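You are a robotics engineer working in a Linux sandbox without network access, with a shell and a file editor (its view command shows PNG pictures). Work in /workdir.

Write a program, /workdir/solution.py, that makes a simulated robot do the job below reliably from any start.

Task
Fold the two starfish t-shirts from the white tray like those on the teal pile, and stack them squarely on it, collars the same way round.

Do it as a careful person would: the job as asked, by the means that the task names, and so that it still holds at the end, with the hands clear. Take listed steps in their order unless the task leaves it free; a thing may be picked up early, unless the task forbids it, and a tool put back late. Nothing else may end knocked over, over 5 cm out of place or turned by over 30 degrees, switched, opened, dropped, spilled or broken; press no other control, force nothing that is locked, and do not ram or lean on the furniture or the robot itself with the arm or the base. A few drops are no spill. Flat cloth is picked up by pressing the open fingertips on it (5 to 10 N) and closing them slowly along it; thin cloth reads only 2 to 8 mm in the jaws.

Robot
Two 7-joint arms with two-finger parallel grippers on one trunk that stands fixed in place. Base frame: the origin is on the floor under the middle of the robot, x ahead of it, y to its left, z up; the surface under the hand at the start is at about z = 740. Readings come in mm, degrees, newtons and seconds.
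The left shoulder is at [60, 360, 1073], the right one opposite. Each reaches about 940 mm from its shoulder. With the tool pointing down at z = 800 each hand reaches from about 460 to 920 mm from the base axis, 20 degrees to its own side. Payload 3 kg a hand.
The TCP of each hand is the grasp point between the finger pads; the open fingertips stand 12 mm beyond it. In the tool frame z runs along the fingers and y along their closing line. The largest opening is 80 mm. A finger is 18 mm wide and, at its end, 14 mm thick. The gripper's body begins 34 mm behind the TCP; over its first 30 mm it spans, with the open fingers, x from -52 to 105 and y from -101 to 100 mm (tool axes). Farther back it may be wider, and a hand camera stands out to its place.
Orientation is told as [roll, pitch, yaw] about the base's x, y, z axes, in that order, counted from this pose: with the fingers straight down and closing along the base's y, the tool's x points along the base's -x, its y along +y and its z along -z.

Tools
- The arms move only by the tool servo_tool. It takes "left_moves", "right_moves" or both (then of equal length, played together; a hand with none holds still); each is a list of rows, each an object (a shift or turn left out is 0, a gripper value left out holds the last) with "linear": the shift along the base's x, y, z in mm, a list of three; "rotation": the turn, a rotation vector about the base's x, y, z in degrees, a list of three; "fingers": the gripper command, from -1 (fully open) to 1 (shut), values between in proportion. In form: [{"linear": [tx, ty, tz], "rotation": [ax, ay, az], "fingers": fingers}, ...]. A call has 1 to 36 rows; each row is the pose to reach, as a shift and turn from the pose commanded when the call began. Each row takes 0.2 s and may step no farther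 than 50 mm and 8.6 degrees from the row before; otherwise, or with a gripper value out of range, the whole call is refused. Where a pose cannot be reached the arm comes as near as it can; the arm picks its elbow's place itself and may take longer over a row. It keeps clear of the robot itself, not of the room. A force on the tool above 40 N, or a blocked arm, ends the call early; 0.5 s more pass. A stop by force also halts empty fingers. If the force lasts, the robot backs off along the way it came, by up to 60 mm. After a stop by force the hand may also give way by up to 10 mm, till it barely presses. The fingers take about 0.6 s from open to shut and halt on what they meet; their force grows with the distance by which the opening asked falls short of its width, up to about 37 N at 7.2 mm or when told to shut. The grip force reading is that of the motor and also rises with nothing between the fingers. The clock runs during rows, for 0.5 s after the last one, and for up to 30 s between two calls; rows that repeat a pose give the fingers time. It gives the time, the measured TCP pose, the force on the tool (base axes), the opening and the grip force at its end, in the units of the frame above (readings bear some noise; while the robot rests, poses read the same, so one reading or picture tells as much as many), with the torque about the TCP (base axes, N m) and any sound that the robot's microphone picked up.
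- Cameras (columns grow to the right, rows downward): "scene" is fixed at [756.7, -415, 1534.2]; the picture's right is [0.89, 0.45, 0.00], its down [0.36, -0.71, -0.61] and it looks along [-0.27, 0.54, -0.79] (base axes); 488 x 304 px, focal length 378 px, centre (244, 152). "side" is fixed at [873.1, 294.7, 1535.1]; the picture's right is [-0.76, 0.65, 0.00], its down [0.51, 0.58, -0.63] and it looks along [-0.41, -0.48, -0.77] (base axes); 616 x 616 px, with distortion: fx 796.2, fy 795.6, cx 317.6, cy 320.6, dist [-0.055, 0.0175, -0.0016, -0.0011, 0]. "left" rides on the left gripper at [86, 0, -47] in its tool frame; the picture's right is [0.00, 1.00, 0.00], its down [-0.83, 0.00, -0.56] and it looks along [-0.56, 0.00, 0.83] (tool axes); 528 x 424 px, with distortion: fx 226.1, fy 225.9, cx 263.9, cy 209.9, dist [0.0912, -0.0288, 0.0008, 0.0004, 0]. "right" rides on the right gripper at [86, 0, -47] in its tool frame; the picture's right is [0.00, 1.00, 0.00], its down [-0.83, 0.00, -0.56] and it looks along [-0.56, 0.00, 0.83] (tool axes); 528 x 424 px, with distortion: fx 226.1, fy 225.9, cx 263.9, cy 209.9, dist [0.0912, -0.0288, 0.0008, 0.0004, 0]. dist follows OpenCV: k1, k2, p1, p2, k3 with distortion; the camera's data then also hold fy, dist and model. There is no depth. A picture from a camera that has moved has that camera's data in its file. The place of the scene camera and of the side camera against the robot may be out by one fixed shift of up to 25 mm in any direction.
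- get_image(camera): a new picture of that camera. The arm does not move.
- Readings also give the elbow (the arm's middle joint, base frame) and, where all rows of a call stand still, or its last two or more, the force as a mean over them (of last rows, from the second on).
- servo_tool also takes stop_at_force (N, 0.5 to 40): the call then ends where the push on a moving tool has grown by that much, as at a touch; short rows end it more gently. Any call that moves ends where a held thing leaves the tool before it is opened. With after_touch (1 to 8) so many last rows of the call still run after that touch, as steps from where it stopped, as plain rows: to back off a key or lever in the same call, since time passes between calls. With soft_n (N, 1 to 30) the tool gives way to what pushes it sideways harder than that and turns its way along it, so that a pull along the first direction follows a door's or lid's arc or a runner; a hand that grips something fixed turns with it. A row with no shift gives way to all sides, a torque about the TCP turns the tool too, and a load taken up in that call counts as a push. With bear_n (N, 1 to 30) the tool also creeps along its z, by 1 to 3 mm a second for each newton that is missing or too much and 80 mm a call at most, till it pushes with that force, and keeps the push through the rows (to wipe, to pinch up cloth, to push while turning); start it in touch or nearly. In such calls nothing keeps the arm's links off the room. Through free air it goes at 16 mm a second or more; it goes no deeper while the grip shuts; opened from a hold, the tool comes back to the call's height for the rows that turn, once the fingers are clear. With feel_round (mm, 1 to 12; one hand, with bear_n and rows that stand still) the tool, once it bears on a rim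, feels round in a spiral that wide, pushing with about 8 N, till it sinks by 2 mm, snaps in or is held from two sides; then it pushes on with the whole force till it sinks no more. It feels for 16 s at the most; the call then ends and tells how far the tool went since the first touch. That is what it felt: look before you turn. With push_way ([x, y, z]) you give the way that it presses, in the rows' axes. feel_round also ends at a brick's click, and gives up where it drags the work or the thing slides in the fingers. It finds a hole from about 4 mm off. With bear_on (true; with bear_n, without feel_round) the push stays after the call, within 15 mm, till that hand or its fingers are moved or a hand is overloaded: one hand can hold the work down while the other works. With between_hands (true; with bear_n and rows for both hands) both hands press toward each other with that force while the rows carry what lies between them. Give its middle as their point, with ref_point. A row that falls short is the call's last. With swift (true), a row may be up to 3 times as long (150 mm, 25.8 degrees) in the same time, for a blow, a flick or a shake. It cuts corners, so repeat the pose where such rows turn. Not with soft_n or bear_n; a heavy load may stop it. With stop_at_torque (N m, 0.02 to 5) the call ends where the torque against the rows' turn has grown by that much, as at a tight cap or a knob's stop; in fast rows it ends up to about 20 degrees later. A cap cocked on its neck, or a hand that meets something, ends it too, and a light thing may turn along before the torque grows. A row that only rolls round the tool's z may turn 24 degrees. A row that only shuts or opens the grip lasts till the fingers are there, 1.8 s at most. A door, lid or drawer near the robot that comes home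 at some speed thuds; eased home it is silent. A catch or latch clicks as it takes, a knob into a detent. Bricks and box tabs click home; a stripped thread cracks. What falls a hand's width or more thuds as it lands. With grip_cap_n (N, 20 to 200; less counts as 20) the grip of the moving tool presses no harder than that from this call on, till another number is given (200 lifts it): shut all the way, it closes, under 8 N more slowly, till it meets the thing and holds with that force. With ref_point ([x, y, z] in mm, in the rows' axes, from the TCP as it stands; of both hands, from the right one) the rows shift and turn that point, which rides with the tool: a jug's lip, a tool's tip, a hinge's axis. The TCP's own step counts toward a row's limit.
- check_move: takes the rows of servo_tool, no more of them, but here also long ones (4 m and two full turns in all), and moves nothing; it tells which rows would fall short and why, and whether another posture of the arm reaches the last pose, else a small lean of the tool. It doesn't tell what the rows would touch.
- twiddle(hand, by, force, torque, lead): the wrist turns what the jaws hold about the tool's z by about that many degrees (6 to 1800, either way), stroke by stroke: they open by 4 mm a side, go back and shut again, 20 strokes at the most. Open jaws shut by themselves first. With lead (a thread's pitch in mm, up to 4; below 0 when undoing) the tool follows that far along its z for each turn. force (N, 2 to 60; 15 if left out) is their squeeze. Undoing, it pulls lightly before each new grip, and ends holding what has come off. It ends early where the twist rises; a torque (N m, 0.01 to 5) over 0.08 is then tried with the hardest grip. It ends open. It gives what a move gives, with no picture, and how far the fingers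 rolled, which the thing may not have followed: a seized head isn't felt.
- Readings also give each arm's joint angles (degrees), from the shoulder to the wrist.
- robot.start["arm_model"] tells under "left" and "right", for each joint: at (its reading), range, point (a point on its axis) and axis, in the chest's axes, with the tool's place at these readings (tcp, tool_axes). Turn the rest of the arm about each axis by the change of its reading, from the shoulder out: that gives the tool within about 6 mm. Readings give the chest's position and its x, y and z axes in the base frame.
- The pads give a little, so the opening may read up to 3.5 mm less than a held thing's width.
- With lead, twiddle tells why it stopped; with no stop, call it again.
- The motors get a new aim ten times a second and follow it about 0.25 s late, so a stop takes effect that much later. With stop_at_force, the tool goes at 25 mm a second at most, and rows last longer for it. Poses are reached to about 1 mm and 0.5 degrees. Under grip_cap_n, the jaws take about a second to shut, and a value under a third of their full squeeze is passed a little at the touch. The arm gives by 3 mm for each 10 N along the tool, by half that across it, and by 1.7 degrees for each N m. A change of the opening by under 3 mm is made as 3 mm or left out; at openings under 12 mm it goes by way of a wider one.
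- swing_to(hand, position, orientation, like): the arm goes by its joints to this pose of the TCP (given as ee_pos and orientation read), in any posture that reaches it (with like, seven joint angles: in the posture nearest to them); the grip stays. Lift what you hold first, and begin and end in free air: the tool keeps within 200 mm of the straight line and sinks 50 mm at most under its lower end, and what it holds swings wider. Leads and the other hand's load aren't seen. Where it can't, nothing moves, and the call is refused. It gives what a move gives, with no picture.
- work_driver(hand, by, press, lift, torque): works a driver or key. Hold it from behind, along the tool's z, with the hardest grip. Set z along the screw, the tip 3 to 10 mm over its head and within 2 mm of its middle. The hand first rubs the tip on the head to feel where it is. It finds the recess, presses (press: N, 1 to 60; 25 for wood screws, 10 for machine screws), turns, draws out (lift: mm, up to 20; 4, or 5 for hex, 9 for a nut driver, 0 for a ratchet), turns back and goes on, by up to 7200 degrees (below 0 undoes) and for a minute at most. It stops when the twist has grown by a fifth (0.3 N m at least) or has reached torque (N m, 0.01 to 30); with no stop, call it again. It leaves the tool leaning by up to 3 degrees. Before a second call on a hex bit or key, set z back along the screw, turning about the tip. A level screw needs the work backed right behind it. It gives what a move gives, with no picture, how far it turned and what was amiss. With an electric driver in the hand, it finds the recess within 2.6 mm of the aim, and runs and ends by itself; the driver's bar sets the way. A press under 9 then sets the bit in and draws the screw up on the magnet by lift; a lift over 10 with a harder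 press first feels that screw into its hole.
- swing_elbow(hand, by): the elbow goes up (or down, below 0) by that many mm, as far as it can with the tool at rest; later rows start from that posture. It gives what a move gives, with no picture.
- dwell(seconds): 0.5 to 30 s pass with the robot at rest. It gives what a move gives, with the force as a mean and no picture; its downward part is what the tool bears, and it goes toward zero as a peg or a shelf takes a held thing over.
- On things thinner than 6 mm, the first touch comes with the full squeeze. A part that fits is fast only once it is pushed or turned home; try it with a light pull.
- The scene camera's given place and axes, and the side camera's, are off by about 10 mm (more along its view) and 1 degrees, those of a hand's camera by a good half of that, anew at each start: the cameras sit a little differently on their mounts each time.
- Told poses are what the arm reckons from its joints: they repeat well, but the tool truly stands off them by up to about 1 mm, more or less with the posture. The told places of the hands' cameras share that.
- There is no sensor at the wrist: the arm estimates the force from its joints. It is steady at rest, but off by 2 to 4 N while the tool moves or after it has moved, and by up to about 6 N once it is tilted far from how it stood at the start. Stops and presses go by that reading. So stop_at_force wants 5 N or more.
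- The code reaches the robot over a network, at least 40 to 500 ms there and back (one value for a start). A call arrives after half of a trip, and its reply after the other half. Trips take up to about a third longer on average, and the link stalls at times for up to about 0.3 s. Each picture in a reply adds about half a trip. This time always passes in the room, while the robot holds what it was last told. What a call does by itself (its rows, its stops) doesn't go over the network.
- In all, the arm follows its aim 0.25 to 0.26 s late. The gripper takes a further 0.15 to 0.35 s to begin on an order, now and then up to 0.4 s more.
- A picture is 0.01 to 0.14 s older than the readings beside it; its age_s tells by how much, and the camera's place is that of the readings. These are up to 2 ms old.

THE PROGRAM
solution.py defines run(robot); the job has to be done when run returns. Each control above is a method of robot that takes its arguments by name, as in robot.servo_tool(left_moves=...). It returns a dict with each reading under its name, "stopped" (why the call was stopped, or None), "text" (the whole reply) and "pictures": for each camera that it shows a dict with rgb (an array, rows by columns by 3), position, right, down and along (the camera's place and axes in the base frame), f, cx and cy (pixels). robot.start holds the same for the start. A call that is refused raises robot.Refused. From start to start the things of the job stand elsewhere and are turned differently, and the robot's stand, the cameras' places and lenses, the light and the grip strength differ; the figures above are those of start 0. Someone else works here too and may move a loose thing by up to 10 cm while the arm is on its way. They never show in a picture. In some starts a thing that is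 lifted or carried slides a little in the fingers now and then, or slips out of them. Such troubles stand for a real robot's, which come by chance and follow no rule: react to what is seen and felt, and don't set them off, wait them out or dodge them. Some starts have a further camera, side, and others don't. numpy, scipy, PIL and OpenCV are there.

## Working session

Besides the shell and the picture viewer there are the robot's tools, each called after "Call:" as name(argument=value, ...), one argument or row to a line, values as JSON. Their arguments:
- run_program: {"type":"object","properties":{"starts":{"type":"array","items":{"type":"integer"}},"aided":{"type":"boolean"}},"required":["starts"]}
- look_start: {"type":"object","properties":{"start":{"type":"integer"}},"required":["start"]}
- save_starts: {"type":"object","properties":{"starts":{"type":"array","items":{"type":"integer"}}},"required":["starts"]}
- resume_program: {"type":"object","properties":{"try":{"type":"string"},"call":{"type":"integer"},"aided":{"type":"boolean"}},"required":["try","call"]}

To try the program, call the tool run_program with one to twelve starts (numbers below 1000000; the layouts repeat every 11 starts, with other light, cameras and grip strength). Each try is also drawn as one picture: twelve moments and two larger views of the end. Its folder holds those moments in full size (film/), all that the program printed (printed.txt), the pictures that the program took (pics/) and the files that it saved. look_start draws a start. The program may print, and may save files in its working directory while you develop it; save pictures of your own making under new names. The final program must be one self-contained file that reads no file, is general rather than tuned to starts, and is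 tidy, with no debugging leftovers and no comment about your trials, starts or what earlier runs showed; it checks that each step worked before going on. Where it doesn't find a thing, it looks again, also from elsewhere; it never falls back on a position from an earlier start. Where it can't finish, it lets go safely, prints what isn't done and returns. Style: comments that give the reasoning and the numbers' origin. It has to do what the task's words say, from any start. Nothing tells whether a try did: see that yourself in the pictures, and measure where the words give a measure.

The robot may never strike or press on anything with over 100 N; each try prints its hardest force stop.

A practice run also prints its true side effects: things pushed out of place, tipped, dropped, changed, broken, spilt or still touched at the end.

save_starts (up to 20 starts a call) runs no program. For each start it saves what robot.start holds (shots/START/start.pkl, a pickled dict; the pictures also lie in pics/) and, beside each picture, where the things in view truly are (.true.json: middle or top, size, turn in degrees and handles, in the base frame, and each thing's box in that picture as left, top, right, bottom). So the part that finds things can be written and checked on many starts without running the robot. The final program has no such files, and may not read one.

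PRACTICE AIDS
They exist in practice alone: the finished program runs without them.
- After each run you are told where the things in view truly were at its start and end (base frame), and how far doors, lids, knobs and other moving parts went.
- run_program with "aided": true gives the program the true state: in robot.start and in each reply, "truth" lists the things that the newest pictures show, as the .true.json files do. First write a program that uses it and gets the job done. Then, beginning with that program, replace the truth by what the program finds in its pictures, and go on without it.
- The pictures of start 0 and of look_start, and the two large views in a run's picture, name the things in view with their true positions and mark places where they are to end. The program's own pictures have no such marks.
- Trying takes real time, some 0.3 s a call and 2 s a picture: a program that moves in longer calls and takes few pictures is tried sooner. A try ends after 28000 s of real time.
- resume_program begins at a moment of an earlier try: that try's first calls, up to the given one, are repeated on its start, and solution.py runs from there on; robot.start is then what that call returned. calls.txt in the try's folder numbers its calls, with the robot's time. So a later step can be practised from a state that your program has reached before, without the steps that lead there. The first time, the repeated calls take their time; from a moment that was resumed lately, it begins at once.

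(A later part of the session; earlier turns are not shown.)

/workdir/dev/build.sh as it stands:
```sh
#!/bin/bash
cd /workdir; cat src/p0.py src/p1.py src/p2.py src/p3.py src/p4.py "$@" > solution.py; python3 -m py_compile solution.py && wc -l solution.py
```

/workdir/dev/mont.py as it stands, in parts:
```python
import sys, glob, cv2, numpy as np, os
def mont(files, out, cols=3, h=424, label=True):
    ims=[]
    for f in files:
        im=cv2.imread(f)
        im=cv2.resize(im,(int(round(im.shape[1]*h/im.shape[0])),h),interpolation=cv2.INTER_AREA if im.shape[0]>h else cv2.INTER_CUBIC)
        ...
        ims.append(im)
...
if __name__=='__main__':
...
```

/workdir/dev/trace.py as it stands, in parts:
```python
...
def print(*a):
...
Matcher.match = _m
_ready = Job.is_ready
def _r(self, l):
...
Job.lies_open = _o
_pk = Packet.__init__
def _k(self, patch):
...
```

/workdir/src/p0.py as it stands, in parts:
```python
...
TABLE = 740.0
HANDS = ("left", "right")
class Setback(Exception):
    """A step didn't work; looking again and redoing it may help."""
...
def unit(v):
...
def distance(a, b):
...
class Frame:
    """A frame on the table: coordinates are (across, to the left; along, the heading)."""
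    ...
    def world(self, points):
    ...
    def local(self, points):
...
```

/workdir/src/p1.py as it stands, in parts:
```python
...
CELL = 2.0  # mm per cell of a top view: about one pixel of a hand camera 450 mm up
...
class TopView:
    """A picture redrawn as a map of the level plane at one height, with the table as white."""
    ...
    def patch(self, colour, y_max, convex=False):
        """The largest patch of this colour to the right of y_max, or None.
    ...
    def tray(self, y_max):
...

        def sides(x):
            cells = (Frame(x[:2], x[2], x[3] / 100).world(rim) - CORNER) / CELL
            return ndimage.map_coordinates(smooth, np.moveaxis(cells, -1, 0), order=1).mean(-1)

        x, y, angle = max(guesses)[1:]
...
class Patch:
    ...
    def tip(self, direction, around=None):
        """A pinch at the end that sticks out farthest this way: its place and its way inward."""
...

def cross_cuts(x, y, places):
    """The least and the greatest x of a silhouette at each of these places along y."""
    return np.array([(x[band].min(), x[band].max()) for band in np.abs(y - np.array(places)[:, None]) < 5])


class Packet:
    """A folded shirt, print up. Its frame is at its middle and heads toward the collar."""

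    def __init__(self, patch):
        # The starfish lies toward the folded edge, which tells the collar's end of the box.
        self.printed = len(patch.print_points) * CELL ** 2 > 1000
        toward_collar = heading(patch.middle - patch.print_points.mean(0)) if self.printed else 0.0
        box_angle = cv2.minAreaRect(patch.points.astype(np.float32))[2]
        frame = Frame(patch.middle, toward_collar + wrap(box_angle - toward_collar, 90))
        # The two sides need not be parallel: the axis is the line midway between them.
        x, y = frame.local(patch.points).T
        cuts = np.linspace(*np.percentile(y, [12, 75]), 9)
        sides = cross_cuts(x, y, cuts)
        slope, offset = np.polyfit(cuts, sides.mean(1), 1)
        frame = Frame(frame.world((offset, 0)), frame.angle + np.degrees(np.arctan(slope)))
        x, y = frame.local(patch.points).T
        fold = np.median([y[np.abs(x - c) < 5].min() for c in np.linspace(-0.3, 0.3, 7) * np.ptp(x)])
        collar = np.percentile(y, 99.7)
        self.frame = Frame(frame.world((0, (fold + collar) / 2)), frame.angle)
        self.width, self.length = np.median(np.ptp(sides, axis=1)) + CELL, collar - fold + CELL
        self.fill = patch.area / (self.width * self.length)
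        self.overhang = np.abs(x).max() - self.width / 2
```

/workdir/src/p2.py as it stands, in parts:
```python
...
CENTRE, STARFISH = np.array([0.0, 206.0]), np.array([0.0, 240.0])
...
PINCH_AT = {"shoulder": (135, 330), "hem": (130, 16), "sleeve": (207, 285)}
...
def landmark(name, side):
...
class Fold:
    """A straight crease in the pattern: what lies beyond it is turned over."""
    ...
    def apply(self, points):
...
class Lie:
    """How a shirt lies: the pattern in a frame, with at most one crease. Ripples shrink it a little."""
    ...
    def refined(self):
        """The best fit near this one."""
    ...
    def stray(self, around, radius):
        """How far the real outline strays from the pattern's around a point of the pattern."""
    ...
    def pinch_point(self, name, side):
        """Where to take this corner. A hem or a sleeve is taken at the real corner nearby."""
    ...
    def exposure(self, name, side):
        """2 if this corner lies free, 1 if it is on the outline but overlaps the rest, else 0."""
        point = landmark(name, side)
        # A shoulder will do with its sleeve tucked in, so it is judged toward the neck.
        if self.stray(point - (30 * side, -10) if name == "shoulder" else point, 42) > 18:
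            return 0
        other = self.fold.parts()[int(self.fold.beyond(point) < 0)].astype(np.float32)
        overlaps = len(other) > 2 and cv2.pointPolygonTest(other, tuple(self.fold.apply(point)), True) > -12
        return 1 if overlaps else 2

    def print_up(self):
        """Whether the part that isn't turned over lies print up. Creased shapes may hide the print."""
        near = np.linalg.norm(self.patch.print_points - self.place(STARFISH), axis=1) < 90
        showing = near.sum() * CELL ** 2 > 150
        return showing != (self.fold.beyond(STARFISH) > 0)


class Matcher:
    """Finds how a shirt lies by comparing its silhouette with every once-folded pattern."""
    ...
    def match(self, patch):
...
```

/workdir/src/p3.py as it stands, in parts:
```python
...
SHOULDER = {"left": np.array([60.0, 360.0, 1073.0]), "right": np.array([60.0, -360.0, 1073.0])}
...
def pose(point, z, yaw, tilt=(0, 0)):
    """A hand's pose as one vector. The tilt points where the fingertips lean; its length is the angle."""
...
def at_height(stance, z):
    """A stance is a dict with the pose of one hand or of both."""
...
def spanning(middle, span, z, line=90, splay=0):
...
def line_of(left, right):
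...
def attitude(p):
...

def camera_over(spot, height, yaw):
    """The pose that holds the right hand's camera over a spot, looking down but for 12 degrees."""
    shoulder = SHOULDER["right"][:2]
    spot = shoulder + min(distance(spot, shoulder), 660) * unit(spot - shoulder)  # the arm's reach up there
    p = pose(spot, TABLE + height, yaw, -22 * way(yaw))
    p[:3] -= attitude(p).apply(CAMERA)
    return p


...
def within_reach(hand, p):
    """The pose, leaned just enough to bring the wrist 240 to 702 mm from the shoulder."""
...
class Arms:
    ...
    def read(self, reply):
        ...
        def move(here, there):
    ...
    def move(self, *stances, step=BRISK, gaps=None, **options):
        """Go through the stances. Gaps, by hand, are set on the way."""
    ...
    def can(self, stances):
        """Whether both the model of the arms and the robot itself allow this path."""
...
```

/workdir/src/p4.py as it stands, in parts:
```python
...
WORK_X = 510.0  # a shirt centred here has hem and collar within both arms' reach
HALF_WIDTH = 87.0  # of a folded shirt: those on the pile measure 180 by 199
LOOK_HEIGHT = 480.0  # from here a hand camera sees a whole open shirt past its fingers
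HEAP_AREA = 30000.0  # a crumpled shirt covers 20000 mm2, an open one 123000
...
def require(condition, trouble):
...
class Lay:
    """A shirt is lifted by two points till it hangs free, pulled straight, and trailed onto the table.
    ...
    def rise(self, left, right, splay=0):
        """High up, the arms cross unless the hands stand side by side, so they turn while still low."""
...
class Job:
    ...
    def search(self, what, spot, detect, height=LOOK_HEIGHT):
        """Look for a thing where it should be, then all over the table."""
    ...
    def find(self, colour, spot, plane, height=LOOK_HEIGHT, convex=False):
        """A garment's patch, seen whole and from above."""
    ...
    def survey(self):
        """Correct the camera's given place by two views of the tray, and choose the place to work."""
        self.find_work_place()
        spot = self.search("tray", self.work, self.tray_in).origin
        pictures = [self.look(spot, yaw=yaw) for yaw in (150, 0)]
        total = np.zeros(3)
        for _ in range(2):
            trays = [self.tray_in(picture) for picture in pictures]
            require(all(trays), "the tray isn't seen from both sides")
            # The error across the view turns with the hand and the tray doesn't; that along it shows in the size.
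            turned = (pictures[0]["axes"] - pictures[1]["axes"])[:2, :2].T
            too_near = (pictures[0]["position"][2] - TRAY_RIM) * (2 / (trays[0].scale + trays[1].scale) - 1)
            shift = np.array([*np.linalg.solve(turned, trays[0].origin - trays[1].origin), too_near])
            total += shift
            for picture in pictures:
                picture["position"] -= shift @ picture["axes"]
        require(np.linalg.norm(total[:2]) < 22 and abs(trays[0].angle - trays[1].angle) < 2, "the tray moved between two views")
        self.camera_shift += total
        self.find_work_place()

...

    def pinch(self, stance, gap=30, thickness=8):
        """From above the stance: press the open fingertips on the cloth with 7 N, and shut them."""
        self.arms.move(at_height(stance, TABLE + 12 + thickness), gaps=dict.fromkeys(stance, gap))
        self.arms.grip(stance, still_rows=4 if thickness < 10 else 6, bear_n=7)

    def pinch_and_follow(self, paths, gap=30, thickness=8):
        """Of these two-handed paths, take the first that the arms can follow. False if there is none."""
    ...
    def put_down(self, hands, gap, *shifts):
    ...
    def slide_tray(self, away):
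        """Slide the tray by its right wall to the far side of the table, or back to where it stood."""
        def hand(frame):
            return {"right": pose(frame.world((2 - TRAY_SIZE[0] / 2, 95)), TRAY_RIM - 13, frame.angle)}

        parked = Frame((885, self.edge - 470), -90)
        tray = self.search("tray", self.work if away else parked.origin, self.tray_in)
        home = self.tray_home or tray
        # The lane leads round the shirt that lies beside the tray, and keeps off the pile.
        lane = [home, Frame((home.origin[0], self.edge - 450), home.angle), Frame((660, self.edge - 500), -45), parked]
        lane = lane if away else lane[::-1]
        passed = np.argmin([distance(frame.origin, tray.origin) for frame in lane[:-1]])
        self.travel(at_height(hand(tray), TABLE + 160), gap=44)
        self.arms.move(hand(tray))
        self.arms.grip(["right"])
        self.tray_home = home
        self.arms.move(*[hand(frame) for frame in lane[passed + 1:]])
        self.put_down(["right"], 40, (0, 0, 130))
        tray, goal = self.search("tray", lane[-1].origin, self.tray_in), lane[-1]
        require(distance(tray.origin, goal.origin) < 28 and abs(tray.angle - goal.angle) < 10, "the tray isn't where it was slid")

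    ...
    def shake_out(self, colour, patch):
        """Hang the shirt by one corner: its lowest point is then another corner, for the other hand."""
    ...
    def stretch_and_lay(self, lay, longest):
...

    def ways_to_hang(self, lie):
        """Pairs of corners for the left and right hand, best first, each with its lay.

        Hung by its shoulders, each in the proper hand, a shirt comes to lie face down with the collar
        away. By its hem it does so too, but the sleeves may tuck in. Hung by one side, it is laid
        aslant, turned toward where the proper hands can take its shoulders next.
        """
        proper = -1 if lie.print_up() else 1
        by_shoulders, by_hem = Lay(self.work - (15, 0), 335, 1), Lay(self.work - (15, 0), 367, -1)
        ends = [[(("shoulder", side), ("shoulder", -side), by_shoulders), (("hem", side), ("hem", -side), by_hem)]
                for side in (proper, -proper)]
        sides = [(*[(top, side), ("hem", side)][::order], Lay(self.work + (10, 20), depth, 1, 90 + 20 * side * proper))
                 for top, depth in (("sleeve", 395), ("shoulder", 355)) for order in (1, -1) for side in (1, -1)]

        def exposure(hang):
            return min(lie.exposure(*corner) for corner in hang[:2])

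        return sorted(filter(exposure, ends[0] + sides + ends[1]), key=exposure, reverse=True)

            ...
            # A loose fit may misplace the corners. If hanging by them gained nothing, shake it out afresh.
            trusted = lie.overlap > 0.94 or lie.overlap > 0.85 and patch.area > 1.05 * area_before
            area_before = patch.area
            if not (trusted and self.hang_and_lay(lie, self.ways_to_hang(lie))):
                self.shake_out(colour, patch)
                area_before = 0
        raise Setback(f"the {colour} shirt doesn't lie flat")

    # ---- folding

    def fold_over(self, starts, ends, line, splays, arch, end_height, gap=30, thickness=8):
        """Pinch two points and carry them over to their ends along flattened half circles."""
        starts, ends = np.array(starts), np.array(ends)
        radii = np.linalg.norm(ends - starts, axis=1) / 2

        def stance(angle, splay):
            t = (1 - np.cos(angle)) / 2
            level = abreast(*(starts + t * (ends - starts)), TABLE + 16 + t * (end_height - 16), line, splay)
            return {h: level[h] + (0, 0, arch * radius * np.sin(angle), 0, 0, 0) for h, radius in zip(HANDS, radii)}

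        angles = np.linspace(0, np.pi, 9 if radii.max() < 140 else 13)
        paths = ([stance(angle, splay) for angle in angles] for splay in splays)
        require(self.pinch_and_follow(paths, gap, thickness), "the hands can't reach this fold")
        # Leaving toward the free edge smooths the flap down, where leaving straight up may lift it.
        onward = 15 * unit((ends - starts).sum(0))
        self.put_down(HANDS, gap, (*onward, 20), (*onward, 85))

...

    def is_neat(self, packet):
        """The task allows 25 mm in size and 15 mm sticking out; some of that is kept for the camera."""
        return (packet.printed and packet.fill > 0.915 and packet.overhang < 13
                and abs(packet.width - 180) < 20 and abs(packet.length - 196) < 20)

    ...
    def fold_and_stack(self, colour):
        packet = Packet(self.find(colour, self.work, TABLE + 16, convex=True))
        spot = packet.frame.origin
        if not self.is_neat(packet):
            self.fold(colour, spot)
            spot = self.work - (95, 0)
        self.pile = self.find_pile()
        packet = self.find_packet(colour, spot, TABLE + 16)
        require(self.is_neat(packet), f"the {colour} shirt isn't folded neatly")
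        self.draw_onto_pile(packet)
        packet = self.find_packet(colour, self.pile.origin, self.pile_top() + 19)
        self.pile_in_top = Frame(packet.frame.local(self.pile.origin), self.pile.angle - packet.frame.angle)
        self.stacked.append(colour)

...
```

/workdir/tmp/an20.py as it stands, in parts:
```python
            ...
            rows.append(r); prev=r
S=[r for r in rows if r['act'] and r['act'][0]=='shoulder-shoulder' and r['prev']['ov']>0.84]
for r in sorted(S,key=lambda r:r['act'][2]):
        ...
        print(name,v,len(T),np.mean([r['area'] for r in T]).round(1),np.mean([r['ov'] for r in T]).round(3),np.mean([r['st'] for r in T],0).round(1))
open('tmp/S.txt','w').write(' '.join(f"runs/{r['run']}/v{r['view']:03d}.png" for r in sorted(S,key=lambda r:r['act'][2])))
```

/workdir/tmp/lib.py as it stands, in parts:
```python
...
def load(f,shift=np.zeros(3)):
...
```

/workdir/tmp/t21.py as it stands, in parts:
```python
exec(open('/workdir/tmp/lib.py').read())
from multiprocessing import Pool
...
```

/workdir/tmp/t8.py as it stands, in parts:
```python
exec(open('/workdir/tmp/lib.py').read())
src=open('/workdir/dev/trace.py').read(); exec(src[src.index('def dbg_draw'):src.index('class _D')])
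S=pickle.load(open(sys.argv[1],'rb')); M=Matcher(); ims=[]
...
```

```bash
cd /workdir; cat > tmp/t22.py <<'E'
exec(open('/workdir/tmp/lib.py').read())
M=Matcher()
for f in open('tmp/S.txt').read().split()[4:]:
    d=pickle.load(open(f.replace('.png','.pkl'),'rb'))
    p=TopView(d['pic'],745).patch(d['colour'],*d['args'])
    l=Lie(p,Frame(p.middle-(195,0),0,.98),Fold()).refined()
    fr=Frame(l.frame.origin,l.frame.angle); x,y=fr.local(p.points).T
    cuts=np.linspace(30,190,9); s=cross_cuts(x,y,cuts)
    sl=np.degrees(np.polyfit(cuts,s,1)[0])
    hx=np.linspace(-110,110,9); hem=cross_cuts(y,x,hx)[:,0]
    o=next(o for o in d['truth'] if o['name'].startswith(d['colour']+' t-'))
    print(f[-11:-4],f'{l.overlap:.3f} s={l.frame.scale:.3f} open={o["lies_open"]} collar',[round(l.stray((50*k,375),25)) for k in (1,-1)],'sh',[round(l.stray(landmark('shoulder',k),60)) for k in (1,-1)],'w',np.ptp(s,axis=1)[[0,-1]].round(),'slopes',sl.round(1),'shear',round(sl.mean()+np.degrees(np.polyfit(hx,hem,1)[0]),1),'len',round(y.max()-np.median(hem)))
E
python3 tmp/t22.py
```

```text
27/v014 0.952 s=0.973 open=0.9 collar [8, 25] sh [3, 5] w [284. 284.] slopes [0.4 0.4] shear -1.7 len 364
31/v016 0.960 s=0.981 open=0.91 collar [6, 5] sh [5, 8] w [288. 286.] slopes [0.7 0. ] shear 0.2 len 376
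32/v022 0.969 s=0.985 open=0.94 collar [3, 27] sh [3, 10] w [278. 286.] slopes [-2.4  0.5] shear -1.5 len 376
33/v008 0.977 s=0.971 open=0.93 collar [2, 2] sh [4, 4] w [280. 278.] slopes [-1.3 -2. ] shear -0.6 len 372
33/v015 0.941 s=0.961 open=0.9 collar [6, 3] sh [4, 8] w [283. 285.] slopes [-0.9 -1. ] shear 0.5 len 359
33/v017 0.967 s=0.976 open=0.95 collar [4, 3] sh [5, 8] w [288. 284.] slopes [1.4 0.5] shear 0.5 len 370
34/v010 0.940 s=0.965 open=0.9 collar [7, 5] sh [7, 1] w [269. 287.] slopes [-3.5  3.4] shear -3.9 len 373
34/v012 0.932 s=0.982 open=0.91 collar [8, 9] sh [9, 4] w [270. 280.] slopes [-5.6 -2.1] shear -3.7 len 382
35/v011 0.950 s=0.983 open=0.91 collar [7, 29] sh [4, 11] w [286. 286.] slopes [-0.6 -0.2] shear -1.9 len 373
36/v008 0.982 s=0.967 open=0.94 collar [3, 1] sh [4, 1] w [274. 276.] slopes [ 0.2 -0.3] shear -0.6 len 370
28/v009 0.954 s=0.989 open=0.95 collar [8, 3] sh [5, 5] w [286. 288.] slopes [0.8 2.2] shear 3.3 len 381
29/v018 0.952 s=0.976 open=0.91 collar [11, 9] sh [3, 8] w [286. 281.] slopes [3.  1.4] shear 2.8 len 374
29/v019 0.963 s=0.982 open=0.94 collar [9, 6] sh [6, 7] w [290. 282.] slopes [3.1 0.3] shear 2.6 len 376
29/v023 0.958 s=0.975 open=0.92 collar [6, 5] sh [7, 8] w [274. 282.] slopes [0.8 3.9] shear 4.8 len 375
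30/v009 0.970 s=0.979 open=0.94 collar [1, 9] sh [3, 11] w [286. 282.] slopes [ 0.8 -0.5] shear 1.0 len 373
31/v009 0.968 s=0.974 open=0.92 collar [3, 4] sh [5, 9] w [283. 287.] slopes [-1.   1.5] shear -0.4 len 372
31/v011 0.969 s=0.982 open=0.93 collar [7, 20] sh [6, 13] w [284. 284.] slopes [-1.2 -1.4] shear -0.8 len 373
31/v012 0.953 s=0.984 open=0.93 collar [7, 31] sh [4, 17] w [288. 288.] slopes [-1.1 -1.1] shear -0.5 len 371
31/v014 0.968 s=0.987 open=0.96 collar [3, 4] sh [5, 4] w [288. 292.] slopes [-1.5  0.1] shear -0.2 len 379
31/v020 0.962 s=0.981 open=0.93 collar [4, 8] sh [4, 13] w [280. 286.] slopes [-0.7  1.2] shear 1.5 len 376
32/v011 0.970 s=0.976 open=0.94 collar [3, 5] sh [6, 8] w [290. 286.] slopes [ 0.4 -0.6] shear -0.4 len 372
32/v018 0.961 s=0.981 open=0.92 collar [4, 4] sh [10, 8] w [282. 286.] slopes [-2.1 -0.2] shear -2.5 len 371
33/v013 0.952 s=0.981 open=0.93 collar [3, 2] sh [10, 8] w [286. 290.] slopes [-0.3  1. ] shear 0.6 len 370
33/v019 0.944 s=0.968 open=0.91 collar [7, 10] sh [11, 18] w [287. 281.] slopes [ 0.2 -2.2] shear 0.6 len 367
35/v018 0.977 s=0.993 open=0.97 collar [3, 3] sh [4, 7] w [292. 290.] slopes [-0.8 -0.7] shear 0.0 len 378
28/v020 0.962 s=0.985 open=0.94 collar [2, 9] sh [4, 13] w [290. 292.] slopes [0.2 1.2] shear 1.3 len 380
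30/v007 0.944 s=0.978 open=0.93 collar [6, 15] sh [10, 19] w [279. 281.] slopes [1.  1.7] shear 3.1 len 369
32/v019 0.972 s=0.977 open=0.92 collar [1, 5] sh [8, 6] w [282. 286.] slopes [-2.9 -1. ] shear -2.2 len 374
33/v018 0.951 s=0.980 open=0.95 collar [5, 7] sh [9, 12] w [290. 288.] slopes [ 0.4 -0.3] shear -0.2 len 365
35/v015 0.964 s=0.971 open=0.93 collar [6, 3] sh [12, 4] w [290. 284.] slopes [ 0.7 -1.2] shear 0.3 len 367
35/v017 0.972 s=0.982 open=0.95 collar [7, 3] sh [4, 5] w [290. 288.] slopes [1.5 0.9] shear 2.0 len 379
36/v013 0.951 s=0.964 open=0.91 collar [4, 5] sh [15, 10] w [286. 286.] slopes [-0.2 -0.6] shear 0.0 len 364
36/v017 0.931 s=0.963 open=0.88 collar [7, 18] sh [7, 16] w [282. 284.] slopes [0.4 0.4] shear 0.5 len 369
```

```bash
cd /workdir; python3 - <<'E'
import re
def sub(s, a, b):
    assert s.count(a) == 1, (s.count(a), a)
    return s.replace(a, b)
def between(s, a, b, new):
    i = s.index(a); j = s.index(b, i)
    return s[:i] + new + s[j:]

s = open('src/p1.py').read()
s = between(s, "def cross_cuts", "class Packet", '''    def sides(self, frame, places):
        """The right and the left side, across this frame, at each of these places along it."""
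        x, y = frame.local(self.points).T
        bands = [x[np.abs(y - place) < 5] for place in places]
        return np.array([(band.min(), band.max()) if len(band) else (0, 0) for band in bands])

    def ends(self, frame, places):
        """The near and the far end, along this frame, at each of these places across it."""
        return -self.sides(Frame(frame.origin, frame.angle + 90), places)[:, ::-1]

    def midline(self, frame, places):
        """The frame, moved to the line midway between the two sides: they need not be parallel."""
        slope, offset = np.polyfit(places, self.sides(frame, places).mean(1), 1)
        return Frame(frame.world((offset, 0)), frame.angle + np.degrees(np.arctan(slope)))


''')
s = sub(s, "inward\n\n\n    def sides", "inward\n\n    def sides")
s = between(s, "        # The two sides need not be parallel", "        collar = np.percentile", '''        cuts = np.linspace(*np.percentile(frame.local(patch.points)[:, 1], [12, 75]), 9)
        frame = patch.midline(frame, cuts)
        x, y = frame.local(patch.points).T
        fold = np.median(patch.ends(frame, np.linspace(-0.3, 0.3, 7) * np.ptp(x))[:, 0])
''')
s = sub(s, "np.median(np.ptp(sides, axis=1)) + CELL", "np.median(np.ptp(patch.sides(frame, cuts), axis=1)) + CELL")
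open('src/p1.py', 'w').write(s)

s = open('src/p2.py').read()
s = sub(s, """        if self.stray(point - (30 * side, -10) if name == "shoulder" else point, 42) > 18:
""", """        # Where the whole shirt lies open, a corner that is drawn out or tucked in can't be mistaken.
        if self.stray(point - (30 * side, -10) if name == "shoulder" else point, 42) > (18 if self.creased else 30):
""")
s = sub(s, "    def print_up(self):", '''    def is_flat(self):
        """Whether the outline is the pattern's all round. A puckered sleeve does least harm."""
        limits = [((50, 375), 25, 13), (PINCH_AT["shoulder"], 60, 15), (PINCH_AT["hem"], 60, 11), (PINCH_AT["sleeve"], 60, 21)]
        return self.overlap > 0.95 and all(self.stray((side * across, along), radius) < limit
                                           for (across, along), radius, limit in limits for side in (1, -1))

    def print_up(self):''')
open('src/p2.py', 'w').write(s)

s = open('src/p3.py').read()
s = sub(s, "def camera_over(", '''def fingertip_depth(hand, p, gap):
    """How far below the TCP the lowest corner of the open fingers is: 12 mm, more if the hand leans."""
    corners = [(x, y, 12) for x in (-9, 9) for y in (-gap / 2 - 14, gap / 2 + 14)]
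    return -attitude(within_reach(hand, p)).apply(corners)[:, 2].min()


def camera_over(''')
open('src/p3.py', 'w').write(s)

s = open('src/p4.py').read()
s = sub(s, """        self.arms.move(at_height(stance, TABLE + 12 + thickness), gaps=dict.fromkeys(stance, gap))
""", """        low = at_height(stance, TABLE + 12)
        low = {h: pose(p[:2], ground + thickness + fingertip_depth(h, p, gap), p[3], p[4:]) for h, p in low.items()}
        self.arms.move(low, gaps=dict.fromkeys(stance, gap))
""")
s = sub(s, "def pinch(self, stance, gap=30, thickness=8):", "def pinch(self, stance, gap=30, thickness=8, ground=TABLE):")
s = between(s, "    def ways_to_hang", "    # ---- folding", '''    def ways_to_hang(self, lie, hem_first):
        """Pairs of corners for the left and right hand, best first, each with its lay.

        Hung by its shoulders, each in the proper hand, a shirt comes to lie face down with the collar
        away. By its hem it does so too: that frees a tucked collar, but tucks the sleeves in. Hung by
        one side, it is laid aslant, turned toward where the proper hands can take it next.
        """
        proper = -1 if lie.print_up() else 1
        by_shoulders, by_hem = Lay(self.work - (15, 0), 335, 1), Lay(self.work - (10, 0), 367, -1)
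        ends = [[(("shoulder", side), ("shoulder", -side), by_shoulders), (("hem", side), ("hem", -side), by_hem)]
                for side in (proper, -proper)]
        sides = [(*[(top, side), ("hem", side)][::order], Lay(self.work + (10, 20), depth, 1, 90 + 20 * side * proper))
                 for order in (1, -1) for top, depth in (("sleeve", 395), ("shoulder", 355)) for side in (1, -1)]

        def exposure(hang):
            return min(lie.exposure(*corner) for corner in hang[:2])

        return sorted(filter(exposure, ends[0][::-1 if hem_first else 1] + sides + ends[1]), key=exposure, reverse=True)

    def hang_and_lay(self, lie, hangs):
        """Lay the shirt out anew by the first pair of corners that can be taken. False if none can."""
        for *corners, lay in hangs:
            left, right = (np.array([*lie.pinch_point(*corner), TABLE + 15]) for corner in corners)
            # Beyond these the arms would cross, the hands would lean too far, or they would meet.
            reaches = [distance(point[:2], SHOULDER[h][:2]) for h, point in zip(HANDS, (left, right))]
            if not (-15 < line_of(left, right) < 205 and 270 < min(reaches) and max(reaches) < 830 and distance(left, right) > 150):
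                continue
            if self.pinch_and_follow(lay.rise(left, right, splay) for splay in (0, 8, 14)):
                self.stretch_and_lay(lay, distance(*(landmark(*corner) for corner in corners)) + 50)
                return True
        return False

    def in_place(self, lie):
        """Whether the shirt lies face down, collar away, where both hands can fold it."""
        return (not lie.print_up() and abs(lie.frame.angle) < 10
                and distance(lie.frame.world(CENTRE), self.work + (30, 0)) < 45)

    def spread(self, colour, spot):
        """Open the shirt out until it is ready to fold, and tell how it lies."""
        lays = in_place = 0
        for _ in range(14):
            patch, spot = self.find(colour, spot, TABLE + 5), self.work
            lie = self.matcher.match(patch)
            flat = Lie(patch, lie.frame, Fold()).refined()
            if self.in_place(flat) and flat.is_flat():
                return flat
            in_place += self.in_place(flat)
            # A loose fit misplaces the corners. Then, or where laying gets nowhere, shake it out afresh.
            if lie.overlap > 0.86 and lays < 8 and self.hang_and_lay(lie, self.ways_to_hang(lie, in_place % 3 == 2)):
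                lays += 1
            else:
                self.shake_out(colour, patch)
                lays = in_place = 0
        raise Setback(f"the {colour} shirt doesn't lie flat")

''')
s = between(s, "    def fold_over(", "    def is_neat", '''    def fold_over(self, starts, ends, stances, arch, end_height, gap=30, thickness=8):
        """Pinch two points and carry them over to their ends along flattened half circles.

        The hands are held as in the first of the stances in which the arms can do that.
        """
        starts, ends = np.array(starts), np.array(ends)
        radii = np.linalg.norm(ends - starts, axis=1) / 2

        def on_arc(stance, angle):
            t = (1 - np.cos(angle)) / 2
            heights = TABLE + 16 + t * (end_height - 16) + arch * radii * np.sin(angle)
            return {h: pose(point, z, stance[h][3], stance[h][4:])
                    for h, point, z in zip(HANDS, starts + t * (ends - starts), heights)}

        angles = np.linspace(0, np.pi, 9 if radii.max() < 140 else 13)
        paths = ([on_arc(stance, angle) for angle in angles] for stance in stances)
        require(self.pinch_and_follow(paths, gap, thickness), "the hands can't reach this fold")
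        # Leaving toward the free edge smooths the flap down, where leaving straight up may lift it.
        onward = 15 * unit((ends - starts).sum(0))
        self.put_down(HANDS, gap, (*onward, 20), (*onward, 85))

    def fold_side(self, frame, patch, side):
        """Turn one side over onto the back, by its hem corner and its sleeve's tip."""
        hem = patch.ends(frame, [125 * side])[0, 0]
        corner = np.array([(side * patch.sides(frame, [hem + 18])).max() - 13, hem + 16])
        sleeve = frame.local(patch.tip(side * frame.left + 0.3 * frame.along)[0]) * (side, 1)
        # Each is mirrored in the crease, but short by the cloth that the bend and the pinch take up.
        ends = [(2 * HALF_WIDTH - point[0] + slack, point[1]) for point, slack in ((corner, 4), (sleeve, 24))]
        starts, ends = (frame.world(np.array(points) * (side, 1)) for points in ((corner, sleeve), ends))
        # Both cameras face the robot: rolling the right wrist round would swing its elbow against the left arm.
        stances = [{h: pose((0, 0), 0, frame.angle, lean * splay * frame.along) for h, lean in zip(HANDS, (1, -1))}
                   for splay in (6, 0, 11)]
        self.fold_over(starts, ends, stances, arch=0.75, end_height=26)

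    def fold_in_half(self, frame, patch):
        """Bring the shoulders over to the hem, which turns the print up."""
        top = frame.local(patch.points)[:, 1].max()
        hem = np.median(patch.ends(frame, (-50, 0, 50))[:, 0])
        middles = patch.sides(frame, (top - 55, hem + 25)).mean(1)
        starts, ends = [], []
        for across in (64, -64):  # the hands' bodies allow no less
            along = patch.ends(frame, [middles[0] + across])[0, 1] - 16
            starts.append(frame.world((middles[0] + across, along)))
            # The thick fold takes up cloth; the collar is to end just over the hem.
            ends.append(frame.world((middles[1] + across, hem + top - along + 17)))
        stances = [spanning(frame.origin, 0, 0, frame.angle + 90, splay) for splay in (14, 17, 20)]
        self.fold_over(starts, ends, stances, arch=0.6, end_height=36, gap=38, thickness=14)

    def body_frame(self, frame, patch, half_widths):
        """The shirt's axis from the hem up, given how far right and left of it its sides should be.

        Each fold draws the whole shirt along a little, so this is found anew, and checked.
        """
        frame = Frame(frame.world((0, np.median(patch.ends(frame, (-50, 0, 50))[:, 0]))), frame.angle)
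        frame = patch.midline(frame, np.linspace(30, 190, 9))
        frame = Frame(frame.world(((half_widths[0] - half_widths[1]) / 2, 0)), frame.angle)
        errors = patch.sides(frame, np.linspace(25, 325, 16)) * (-1, 1) - half_widths
        errors[9:, np.array(half_widths) > HALF_WIDTH] = 0  # there an open side has its sleeve
        require(np.abs(errors).max() < 19 and frame.local(patch.points)[:, 1].max() > 355, "a side isn't folded straight")
        return frame

    def fold(self, colour, spot):
        lie = self.spread(colour, spot)
        patch = lie.patch
        frame = self.body_frame(Frame(lie.frame.origin, lie.frame.angle), patch, (HALF_BODY, HALF_BODY))
        for side, half_widths in ((1, (HALF_BODY, HALF_WIDTH)), (-1, (HALF_WIDTH, HALF_WIDTH))):
            self.fold_side(frame, patch, side)
            patch = self.find(colour, self.work, TABLE + 7)
            frame = self.body_frame(frame, patch, half_widths)
        self.fold_in_half(frame, patch)

''')
s = sub(s, "HALF_WIDTH = 87.0  # of a folded shirt: those on the pile measure 180 by 199\n", "HALF_BODY, HALF_WIDTH = 143.0, 87.0  # of an open shirt and of a folded one: those on the pile are 180 wide\n")
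s = sub(s, """        packet = Packet(self.find(colour, self.work, TABLE + 16, convex=True))
        spot = packet.frame.origin
        if not self.is_neat(packet):
            self.fold(colour, spot)
            spot = self.work - (95, 0)
""", """        packet = Packet(self.find(colour, self.work + (200, -80), TABLE + 16, convex=True))
        spot = packet.frame.origin
        if not self.is_neat(packet):
            self.fold(colour, spot)
            spot = self.work - (65, 0)
""")
s = sub(s, """        spot = self.search("tray", self.work, self.tray_in).origin""", """        spot = self.search("tray", self.work - (50, 0), self.tray_in).origin""")
s = sub(s, """self.search("tray", self.work if away else parked.origin, self.tray_in)""", """self.search("tray", self.work - (50, 0) if away else parked.origin, self.tray_in)""")
open('src/p4.py', 'w').write(s)

s = open('dev/trace.py').read()
s = between(s, "_ready = Job.is_ready", "_pk = Packet", '''_flat = Lie.is_flat
def _r(l):
    ok = _flat(l)
    print(f'  FLAT {ok} ov={l.overlap:.3f} s={l.frame.scale:.3f} at {l.frame.world(CENTRE).round()} ang={l.frame.angle:.0f}', [round(float(l.stray(landmark(n, s), 60))) for s in (1, -1) for n in PINCH_AT], [round(float(l.stray((50*s, 375), 25))) for s in (1, -1)])
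    return ok
Lie.is_flat = _r
_body = Job.body_frame
def _f(self, frame, patch, hw):
    try: fr = _body(self, frame, patch, hw)
    except Setback: fr = None
    f = fr or frame
    print('  BODY', bool(fr), f.origin.round(), round(f.angle, 1), patch.sides(f, np.linspace(25, 325, 7)).round().astype(int).T.tolist(), 'top', round(f.local(patch.points)[:, 1].max()))
    return _body(self, frame, patch, hw)
Job.body_frame = _f
_hang = Job.stretch_and_lay
def _h(self, lay, longest):
    print('  LAY depth', lay.depth, 'line', lay.line); return _hang(self, lay, longest)
Job.stretch_and_lay = _h
''')
open('dev/trace.py', 'w').write(s)
E
cat dev/mock.py | head -80; dev/build.sh dev/trace.py
```

```text
"""Kinematic mock with drawn pictures: exercises the code paths, not the physics."""
import sys, os; sys.path.insert(0,'/workdir'); sys.path.insert(0,'/workdir/dev')
import numpy as np, cv2, glob
import solution as S
from vis import load
from scipy.spatial.transform import Rotation as Rot
os.makedirs('/workdir/tmp/mock',exist_ok=True); os.chdir('/workdir/tmp/mock')
R='/workdir/runs/'
class Robot:
    class Refused(Exception): pass
    def __init__(s):
        s.p={'left':np.array([546.,206,1098]),'right':np.array([490.,-247,1068])}; s.R={h:Rot.identity() for h in s.p}; s.gap={h:80. for h in s.p}; s.t=0; s.start=s.rep(); s.stage=0
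        s.low=1e9
    def rep(s,stop=None):
        d=dict(time_s=round(s.t,1),stopped=stop,text='time_s')
        for h in s.p: d.update({h+'_ee_pos':s.p[h].round(1).tolist(),h+'_orientation':s.R[h].as_euler('xyz',degrees=True).tolist(),h+'_wrist_force':[0,0,0],h+'_finger_gap':s.gap[h]})
        return d
    def check_move(s,**k): return dict(text='every row is in reach')
    def servo_tool(s,**k):
        n=len(k.get('left_moves') or k['right_moves']); assert 1<=n<=36; p0=dict(s.p); R0=dict(s.R); m=3 if k.get('swift') else 1; c=1e9; tl=0
        a=S.Arms.__new__(S.Arms)
        for i in range(n):
            for h in s.p:
                if h+'_moves' in k:
                    assert len(k[h+'_moves'])==n
                    r=k[h+'_moves'][i]; p=p0[h]+r.get('linear',[0,0,0]); Q=Rot.from_rotvec(r.get('rotation',[0,0,0]),degrees=True)*R0[h]
                    assert np.linalg.norm(p-s.p[h])<=50*m and np.degrees((Q*s.R[h].inv()).magnitude())<=8.6*m,(i,h)
                    s.p[h],s.R[h]=p,Q
                    if 'fingers' in r: s.gap[h]=max(3,40*(1-r['fingers']))
            a.read(s.rep()); c=min(c,S.clearance([a.stance]))
            for h,p in a.stance.items():
                if p[2]<800: tl=max(tl,np.linalg.norm(p[4:]))
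                assert abs(p[3]-S.in_roll_range(h,p,p[3]))<1e-6 and abs(p[3]-S.bearing(h,p)-(-45 if h=='left' else 45))<160,(h,p)
        s.t+=.2*n+.7; rep=s.rep()
        if c<50 or tl>20: rep['text']+=f'\nCLEAR {c:.0f} TILT {tl:.0f}'
        return rep
    def get_image(s,camera):
        f=sys._getframe(); names=[]
        while f: names.append(f.f_code.co_name); f=f.f_back
        if 'survey' in names or 'slide_tray' in names:
            fs=sorted(glob.glob(R+'018_start22/pics/*right.png')); a=S.Arms.__new__(S.Arms); a.read(s.rep())
            pic=load(fs[3] if a.stance['right'][3]>100 else fs[6] if s.p['right'][0]>700 else fs[4] if abs(s.p['right'][0]-511)<15 else fs[2])
        elif 'find_pile' in names: pic=load(sorted(glob.glob(R+'005_start0/pics/*right.png'))[1])
        elif 'shake_out' in names and 'find' not in names: pic=load(R+'018_start22/pics/051_right.png')
        else:
            if s.stage>=len(SEQ): raise SystemExit('end of mock')
            pic=load(SEQ[s.stage]); s.stage+=1
        return dict(pictures={camera:pic})
import pickle
SEQ=[x[0] for x in pickle.load(open('/workdir/tmp/set1.pkl','rb'))]
if len(sys.argv)>1: SEQ=[R+f for f in sys.argv[1:]]
_patch=S.TopView.patch
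S.TopView.patch=lambda self,c,*a: _patch(self,c,*a) or _patch(self,'orange' if c=='blue' else 'blue',*a)
def soft(c,t):
    if not c: S.print('   (would raise)',t)
S.require=soft
S.LIMIT=1e9; S.START=1
if os.path.exists('log.txt'): os.remove('log.txt')
S.run(Robot())
1194 solution.py
```

```bash
cd /workdir; for d in runs/01[2-8]*; do echo $d $(ls $d/pics | grep right.png | tr '\n' ' ' | sed 's/_right.png//g'); done
```

```text
runs/012_start5 127 131 135 137 139 143 145
runs/013_start5 127 133 136 138
runs/014_start5 110 123 125
runs/015_start5 124 130 134 136
runs/016_start5 125 129 132 135 137
runs/017_start5 125 132 136 139 141
runs/018_start20 000 002 004 007 009 011 021 024 026 028 031 041 050 064 078 092 106 113
runs/018_start21 000 002 004 007 009 011 021 024 026 028 030 040 048 061 076 085 098 112
runs/018_start22 000 002 004 007 009 012 022 025 027 029 032 043 051 065 079 093 101
runs/018_start23 000 002 004 007 009 012 022 025 027 029 032 042 051 065 067 069 071 085 093 105 113 125
runs/018_start24 000 002 004 007 009 012 022 025 028 030 032 043 051 065 079 093 104 111 118
runs/018_start25 000 002 004 007 009 012 021 024 026 028 031 041 049 062 076 084 097 104 117
```

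```bash
cd /workdir; python3 dev/mont.py 4 300 runs/017_start5/pics/*right.png runs/018_start24/pics/{104,111,118}_right.png runs/018_start22/pics/{093,101}_right.png runs/018_start20/pics/{106,113}_right.png
```

```text
(no output)
```

View /workdir/tmp/a.png

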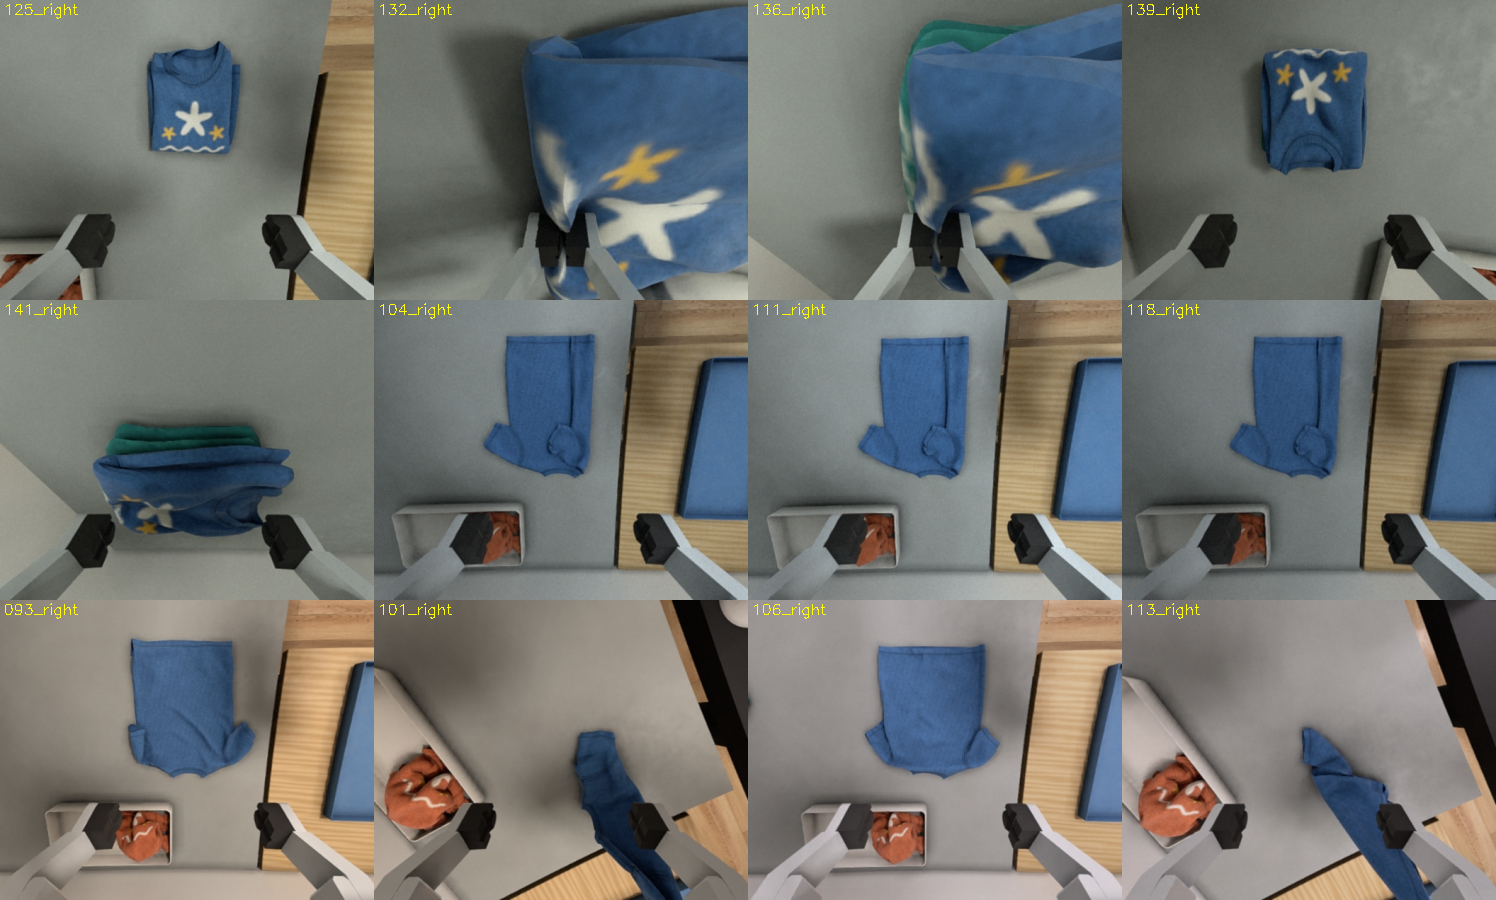

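```bash
cd /workdir; for d in runs/00[7-9]* runs/01[01]*; do echo $d $(ls $d/pics | grep right.png | tr '\n' ' ' | sed 's/_right.png//g'); done; python3 - <<'E'
import pickle
print(pickle.load(open('/workdir/runs/020_start35/v018.pkl','rb'))['call'])
E
ls runs/020_start35/pics | grep png | tr '\n' ' ' | sed 's/_right.png//g'
```

```text
runs/007_start5 043 056
runs/008_start5 058 074 092 101 107 110 112 115 118
runs/009_start5 075 088 098 108 119 123 126 128 130 134 136
runs/010_start5 109 125 127
runs/011_start5 126 131 135 139 141 144 146
187
000_left.png 000 000_scene.png 000_side.png 002 004 007 009 012 014 025 027 029 039 048 061 076 090 104 112 124 137 150 163 175 187 200 212 224 236 248 257 265 277 
```

```bash
cd /workdir; python3 dev/mock.py 020_start35/pics/025_right.png 020_start35/pics/061_right.png 020_start35/pics/187_right.png 018_start24/pics/104_right.png 009_start5/pics/108_right.png 017_start5/pics/125_right.png 017_start5/pics/139_right.png 2>&1 | tail -5; sed -n '24,$p' tmp/mock/log.txt | cut -c1-190
```

```text
end 79.9 8
 23 spread/find                  n= 1 t= 21.9 dt=0.9 real=0 |l [410, 130, 975] F=[0, 0, 0] g=80.0 |r [764, -209, 1144] F=[0, 0, 0] g=80.0
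  VIEW 2 blue area=87 at [ 567. -229.] cut=False None
 25 spread/find                  n= 2 t= 23.0 dt=1.1 real=0 |l [410, 130, 975] F=[0, 0, 0] g=80.0 |r [630, -229, 1144] F=[0, 0, 0] g=80.0
  VIEW 3 blue area=112 at [ 544. -206.] cut=False None
  LIE ov=0.962 s=0.98 up=False at [ 562. -207.] ang=0 fold=0,400 {'shoulder': (2, 2), 'hem': (2, 2), 'sleeve': (2, 2)}
  FLAT True ov=0.964 s=0.977 at [ 561. -206.] ang=1 [12, 9, 7, 4, 2, 5] [6, 3]
  BODY True [ 360. -202.] 0.0 [[-146, -144, -144, -144, -190, -224, -160], [144, 146, 144, 144, 162, 210, 132]] top 370
  CAN True 22 
 28 fold_over/pinch_and_follow   n= 4 t= 24.5 dt=1.5 real=0 |l [378, -71, 835] F=[0, 0, 0] g=30.0 |r [634, -12, 835] F=[0, 0, 0] g=30.0
     >> ['CLEAR 22 TILT 0']
 29 _pi/pinch                    n= 2 t= 25.6 dt=1.1 real=0 |l [378, -71, 761] F=[0, 0, 0] g=30.0 |r [634, -12, 761] F=[0, 0, 0] g=30.0
     >> ['CLEAR 29 TILT 6']
 30 _pi/pinch                    n= 5 t= 27.3 dt=1.7 real=0 |l [378, -71, 761] F=[0, 0, 0] g=3 |r [634, -12, 761] F=[0, 0, 0] g=3
     >> ['CLEAR 34 TILT 6']
 31 fold_over/pinch_and_follow   n= 8 t= 29.6 dt=2.3 real=0 |l [378, -155, 766] F=[0, 0, 0] g=3 |r [634, -194, 766] F=[0, 0, 0] g=3
     >> ['CLEAR 41 TILT 6']
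 32 fold_over/put_down           n= 1 t= 30.5 dt=0.9 real=0 |l [378, -155, 766] F=[0, 0, 0] g=30.0 |r [634, -194, 766] F=[0, 0, 0] g=30.0
 33 fold_over/put_down           n= 3 t= 31.8 dt=1.3 real=0 |l [378, -170, 851] F=[0, 0, 0] g=30.0 |r [634, -208, 851] F=[0, 0, 0] g=30.0
     >> ['CLEAR 40 TILT 6']
 34 fold/find                    n= 3 t= 33.1 dt=1.3 real=0 |l [410, 130, 975] F=[0, 0, 0] g=30.0 |r [572, -200, 1144] F=[0, 0, 0] g=80.0
  VIEW 4 blue area=93 at [ 516. -268.] cut=False None
  BODY True [ 325. -228.] -1.4 [[-138, -144, -145, -146, -186, -217, -176], [87, 88, 89, 90, 92, 93, 92]] top 384
  CAN True 35 
 37 fold_over/pinch_and_follow   n= 5 t= 34.8 dt=1.7 real=0 |l [342, -353, 835] F=[0, 0, 0] g=30.0 |r [608, -438, 835] F=[0, 0, 0] g=30.0
     >> ['CLEAR 35 TILT 0']
 38 _pi/pinch                    n= 2 t= 35.9 dt=1.1 real=0 |l [342, -353, 761] F=[0, 0, 0] g=30.0 |r [608, -438, 761] F=[0, 0, 0] g=30.0
 39 _pi/pinch                    n= 5 t= 37.6 dt=1.7 real=0 |l [342, -353, 761] F=[0, 0, 0] g=3 |r [608, -438, 761] F=[0, 0, 0] g=3
 40 fold_over/pinch_and_follow   n= 8 t= 39.9 dt=2.3 real=0 |l [344, -282, 766] F=[0, 0, 0] g=3 |r [613, -230, 766] F=[0, 0, 0] g=3
     >> ['CLEAR 49 TILT 6']
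 41 fold_over/put_down           n= 1 t= 40.8 dt=0.9 real=0 |l [344, -282, 766] F=[0, 0, 0] g=30.0 |r [613, -230, 766] F=[0, 0, 0] g=30.0
     >> ['CLEAR 49 TILT 6']
 42 fold_over/put_down           n= 3 t= 42.1 dt=1.3 real=0 |l [344, -267, 851] F=[0, 0, 0] g=30.0 |r [613, -215, 851] F=[0, 0, 0] g=30.0
     >> ['CLEAR 30 TILT 6']
 43 fold/find                    n= 4 t= 43.6 dt=1.5 real=0 |l [410, 130, 975] F=[0, 0, 0] g=30.0 |r [572, -200, 1144] F=[0, 0, 0] g=80.0
  VIEW 5 blue area=62 at [ 505. -196.] cut=False None
   (would raise) a side isn't folded straight
  BODY True [ 320. -189.] -0.9 [[-84, -83, -83, -80, -81, -82, -85], [84, 83, 82, 78, 75, 72, 67]] top 392
   (would raise) a side isn't folded straight
  CAN True 56 
 46 fold_over/pinch_and_follow   n= 5 t= 45.3 dt=1.7 real=0 |l [688, -142, 835] F=[0, 0, 0] g=38.0 |r [676, -269, 835] F=[0, 0, 0] g=38.0
 47 _pi/pinch                    n= 2 t= 46.4 dt=1.1 real=0 |l [688, -142, 768] F=[0, 0, 0] g=38.0 |r [676, -269, 768] F=[0, 0, 0] g=38.0
 48 _pi/pinch                    n= 7 t= 48.5 dt=2.1 real=0 |l [688, -142, 768] F=[0, 0, 0] g=3 |r [676, -269, 768] F=[0, 0, 0] g=3
 49 fold_over/pinch_and_follow   n=12 t= 51.6 dt=3.1 real=0 |l [361, -126, 776] F=[0, 0, 0] g=3 |r [369, -254, 776] F=[0, 0, 0] g=3
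 50 fold_over/put_down           n= 1 t= 52.5 dt=0.9 real=0 |l [361, -126, 776] F=[0, 0, 0] g=38.0 |r [369, -254, 776] F=[0, 0, 0] g=38.0
 51 fold_over/put_down           n= 3 t= 53.8 dt=1.3 real=0 |l [346, -126, 861] F=[0, 0, 0] g=38.0 |r [354, -254, 861] F=[0, 0, 0] g=38.0
 52 find_packet/find             n= 6 t= 55.7 dt=1.9 real=0 |l [410, 130, 975] F=[0, 0, 0] g=38.0 |r [512, -855, 1009] F=[0, 0, 0] g=80.0
  VIEW 6 teal area=34 at [ 483. -884.] cut=False None
  PACKET at [ 483. -883.] ang=15.8 186x194 fill=0.939 over=1 printed=True
 54 find_packet/find             n= 6 t= 57.6 dt=1.9 real=0 |l [410, 130, 975] F=[0, 0, 0] g=38.0 |r [507, -200, 990] F=[0, 0, 0] g=80.0
  VIEW 7 blue area=34 at [ 406. -188.] cut=False None
  PACKET at [ 402. -188.] ang=178.9 178x203 fill=0.939 over=-0 printed=True
 56 fold_and_stack/draw_onto_pile n= 5 t= 59.3 dt=1.7 real=0 |l [410, 130, 975] F=[0, 0, 0] g=38.0 |r [493, -190, 855] F=[0, 0, 0] g=44.0
 57 _pi/pinch                    n= 2 t= 60.4 dt=1.1 real=0 |r [493, -190, 775] F=[0, 0, 0] g=44.0
 58 _pi/pinch                    n= 7 t= 62.5 dt=2.1 real=0 |r [493, -190, 775] F=[0, 0, 0] g=3
 59 fold_and_stack/draw_onto_pile n=26 t= 68.4 dt=5.9 real=0 |r [682, -799, 764] F=[0, 0, 0] g=3
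 60 fold_and_stack/draw_onto_pile n=24 t= 73.9 dt=5.5 real=0 |r [398, -908, 803] F=[0, 0, 0] g=3
 61 draw_onto_pile/put_down      n= 1 t= 74.8 dt=0.9 real=0 |r [398, -908, 803] F=[0, 0, 0] g=45.0
 62 draw_onto_pile/put_down      n= 4 t= 76.3 dt=1.5 real=0 |r [369, -916, 923] F=[0, 0, 0] g=45.0
 63 find_packet/find             n= 5 t= 78.0 dt=1.7 real=0 |l [410, 130, 975] F=[0, 0, 0] g=38.0 |r [537, -873, 1031] F=[0, 0, 0] g=80.0
  VIEW 8 blue area=33 at [ 464. -834.] cut=False None
  PACKET at [ 464. -834.] ang=0.6 176x198 fill=0.950 over=0 printed=True
 65 fold_and_stack/find          n= 6 t= 79.9 dt=1.9 real=0 |l [410, 130, 975] F=[0, 0, 0] g=38.0 |r [772, -280, 1144] F=[0, 0, 0] g=80.0
end of mock
```

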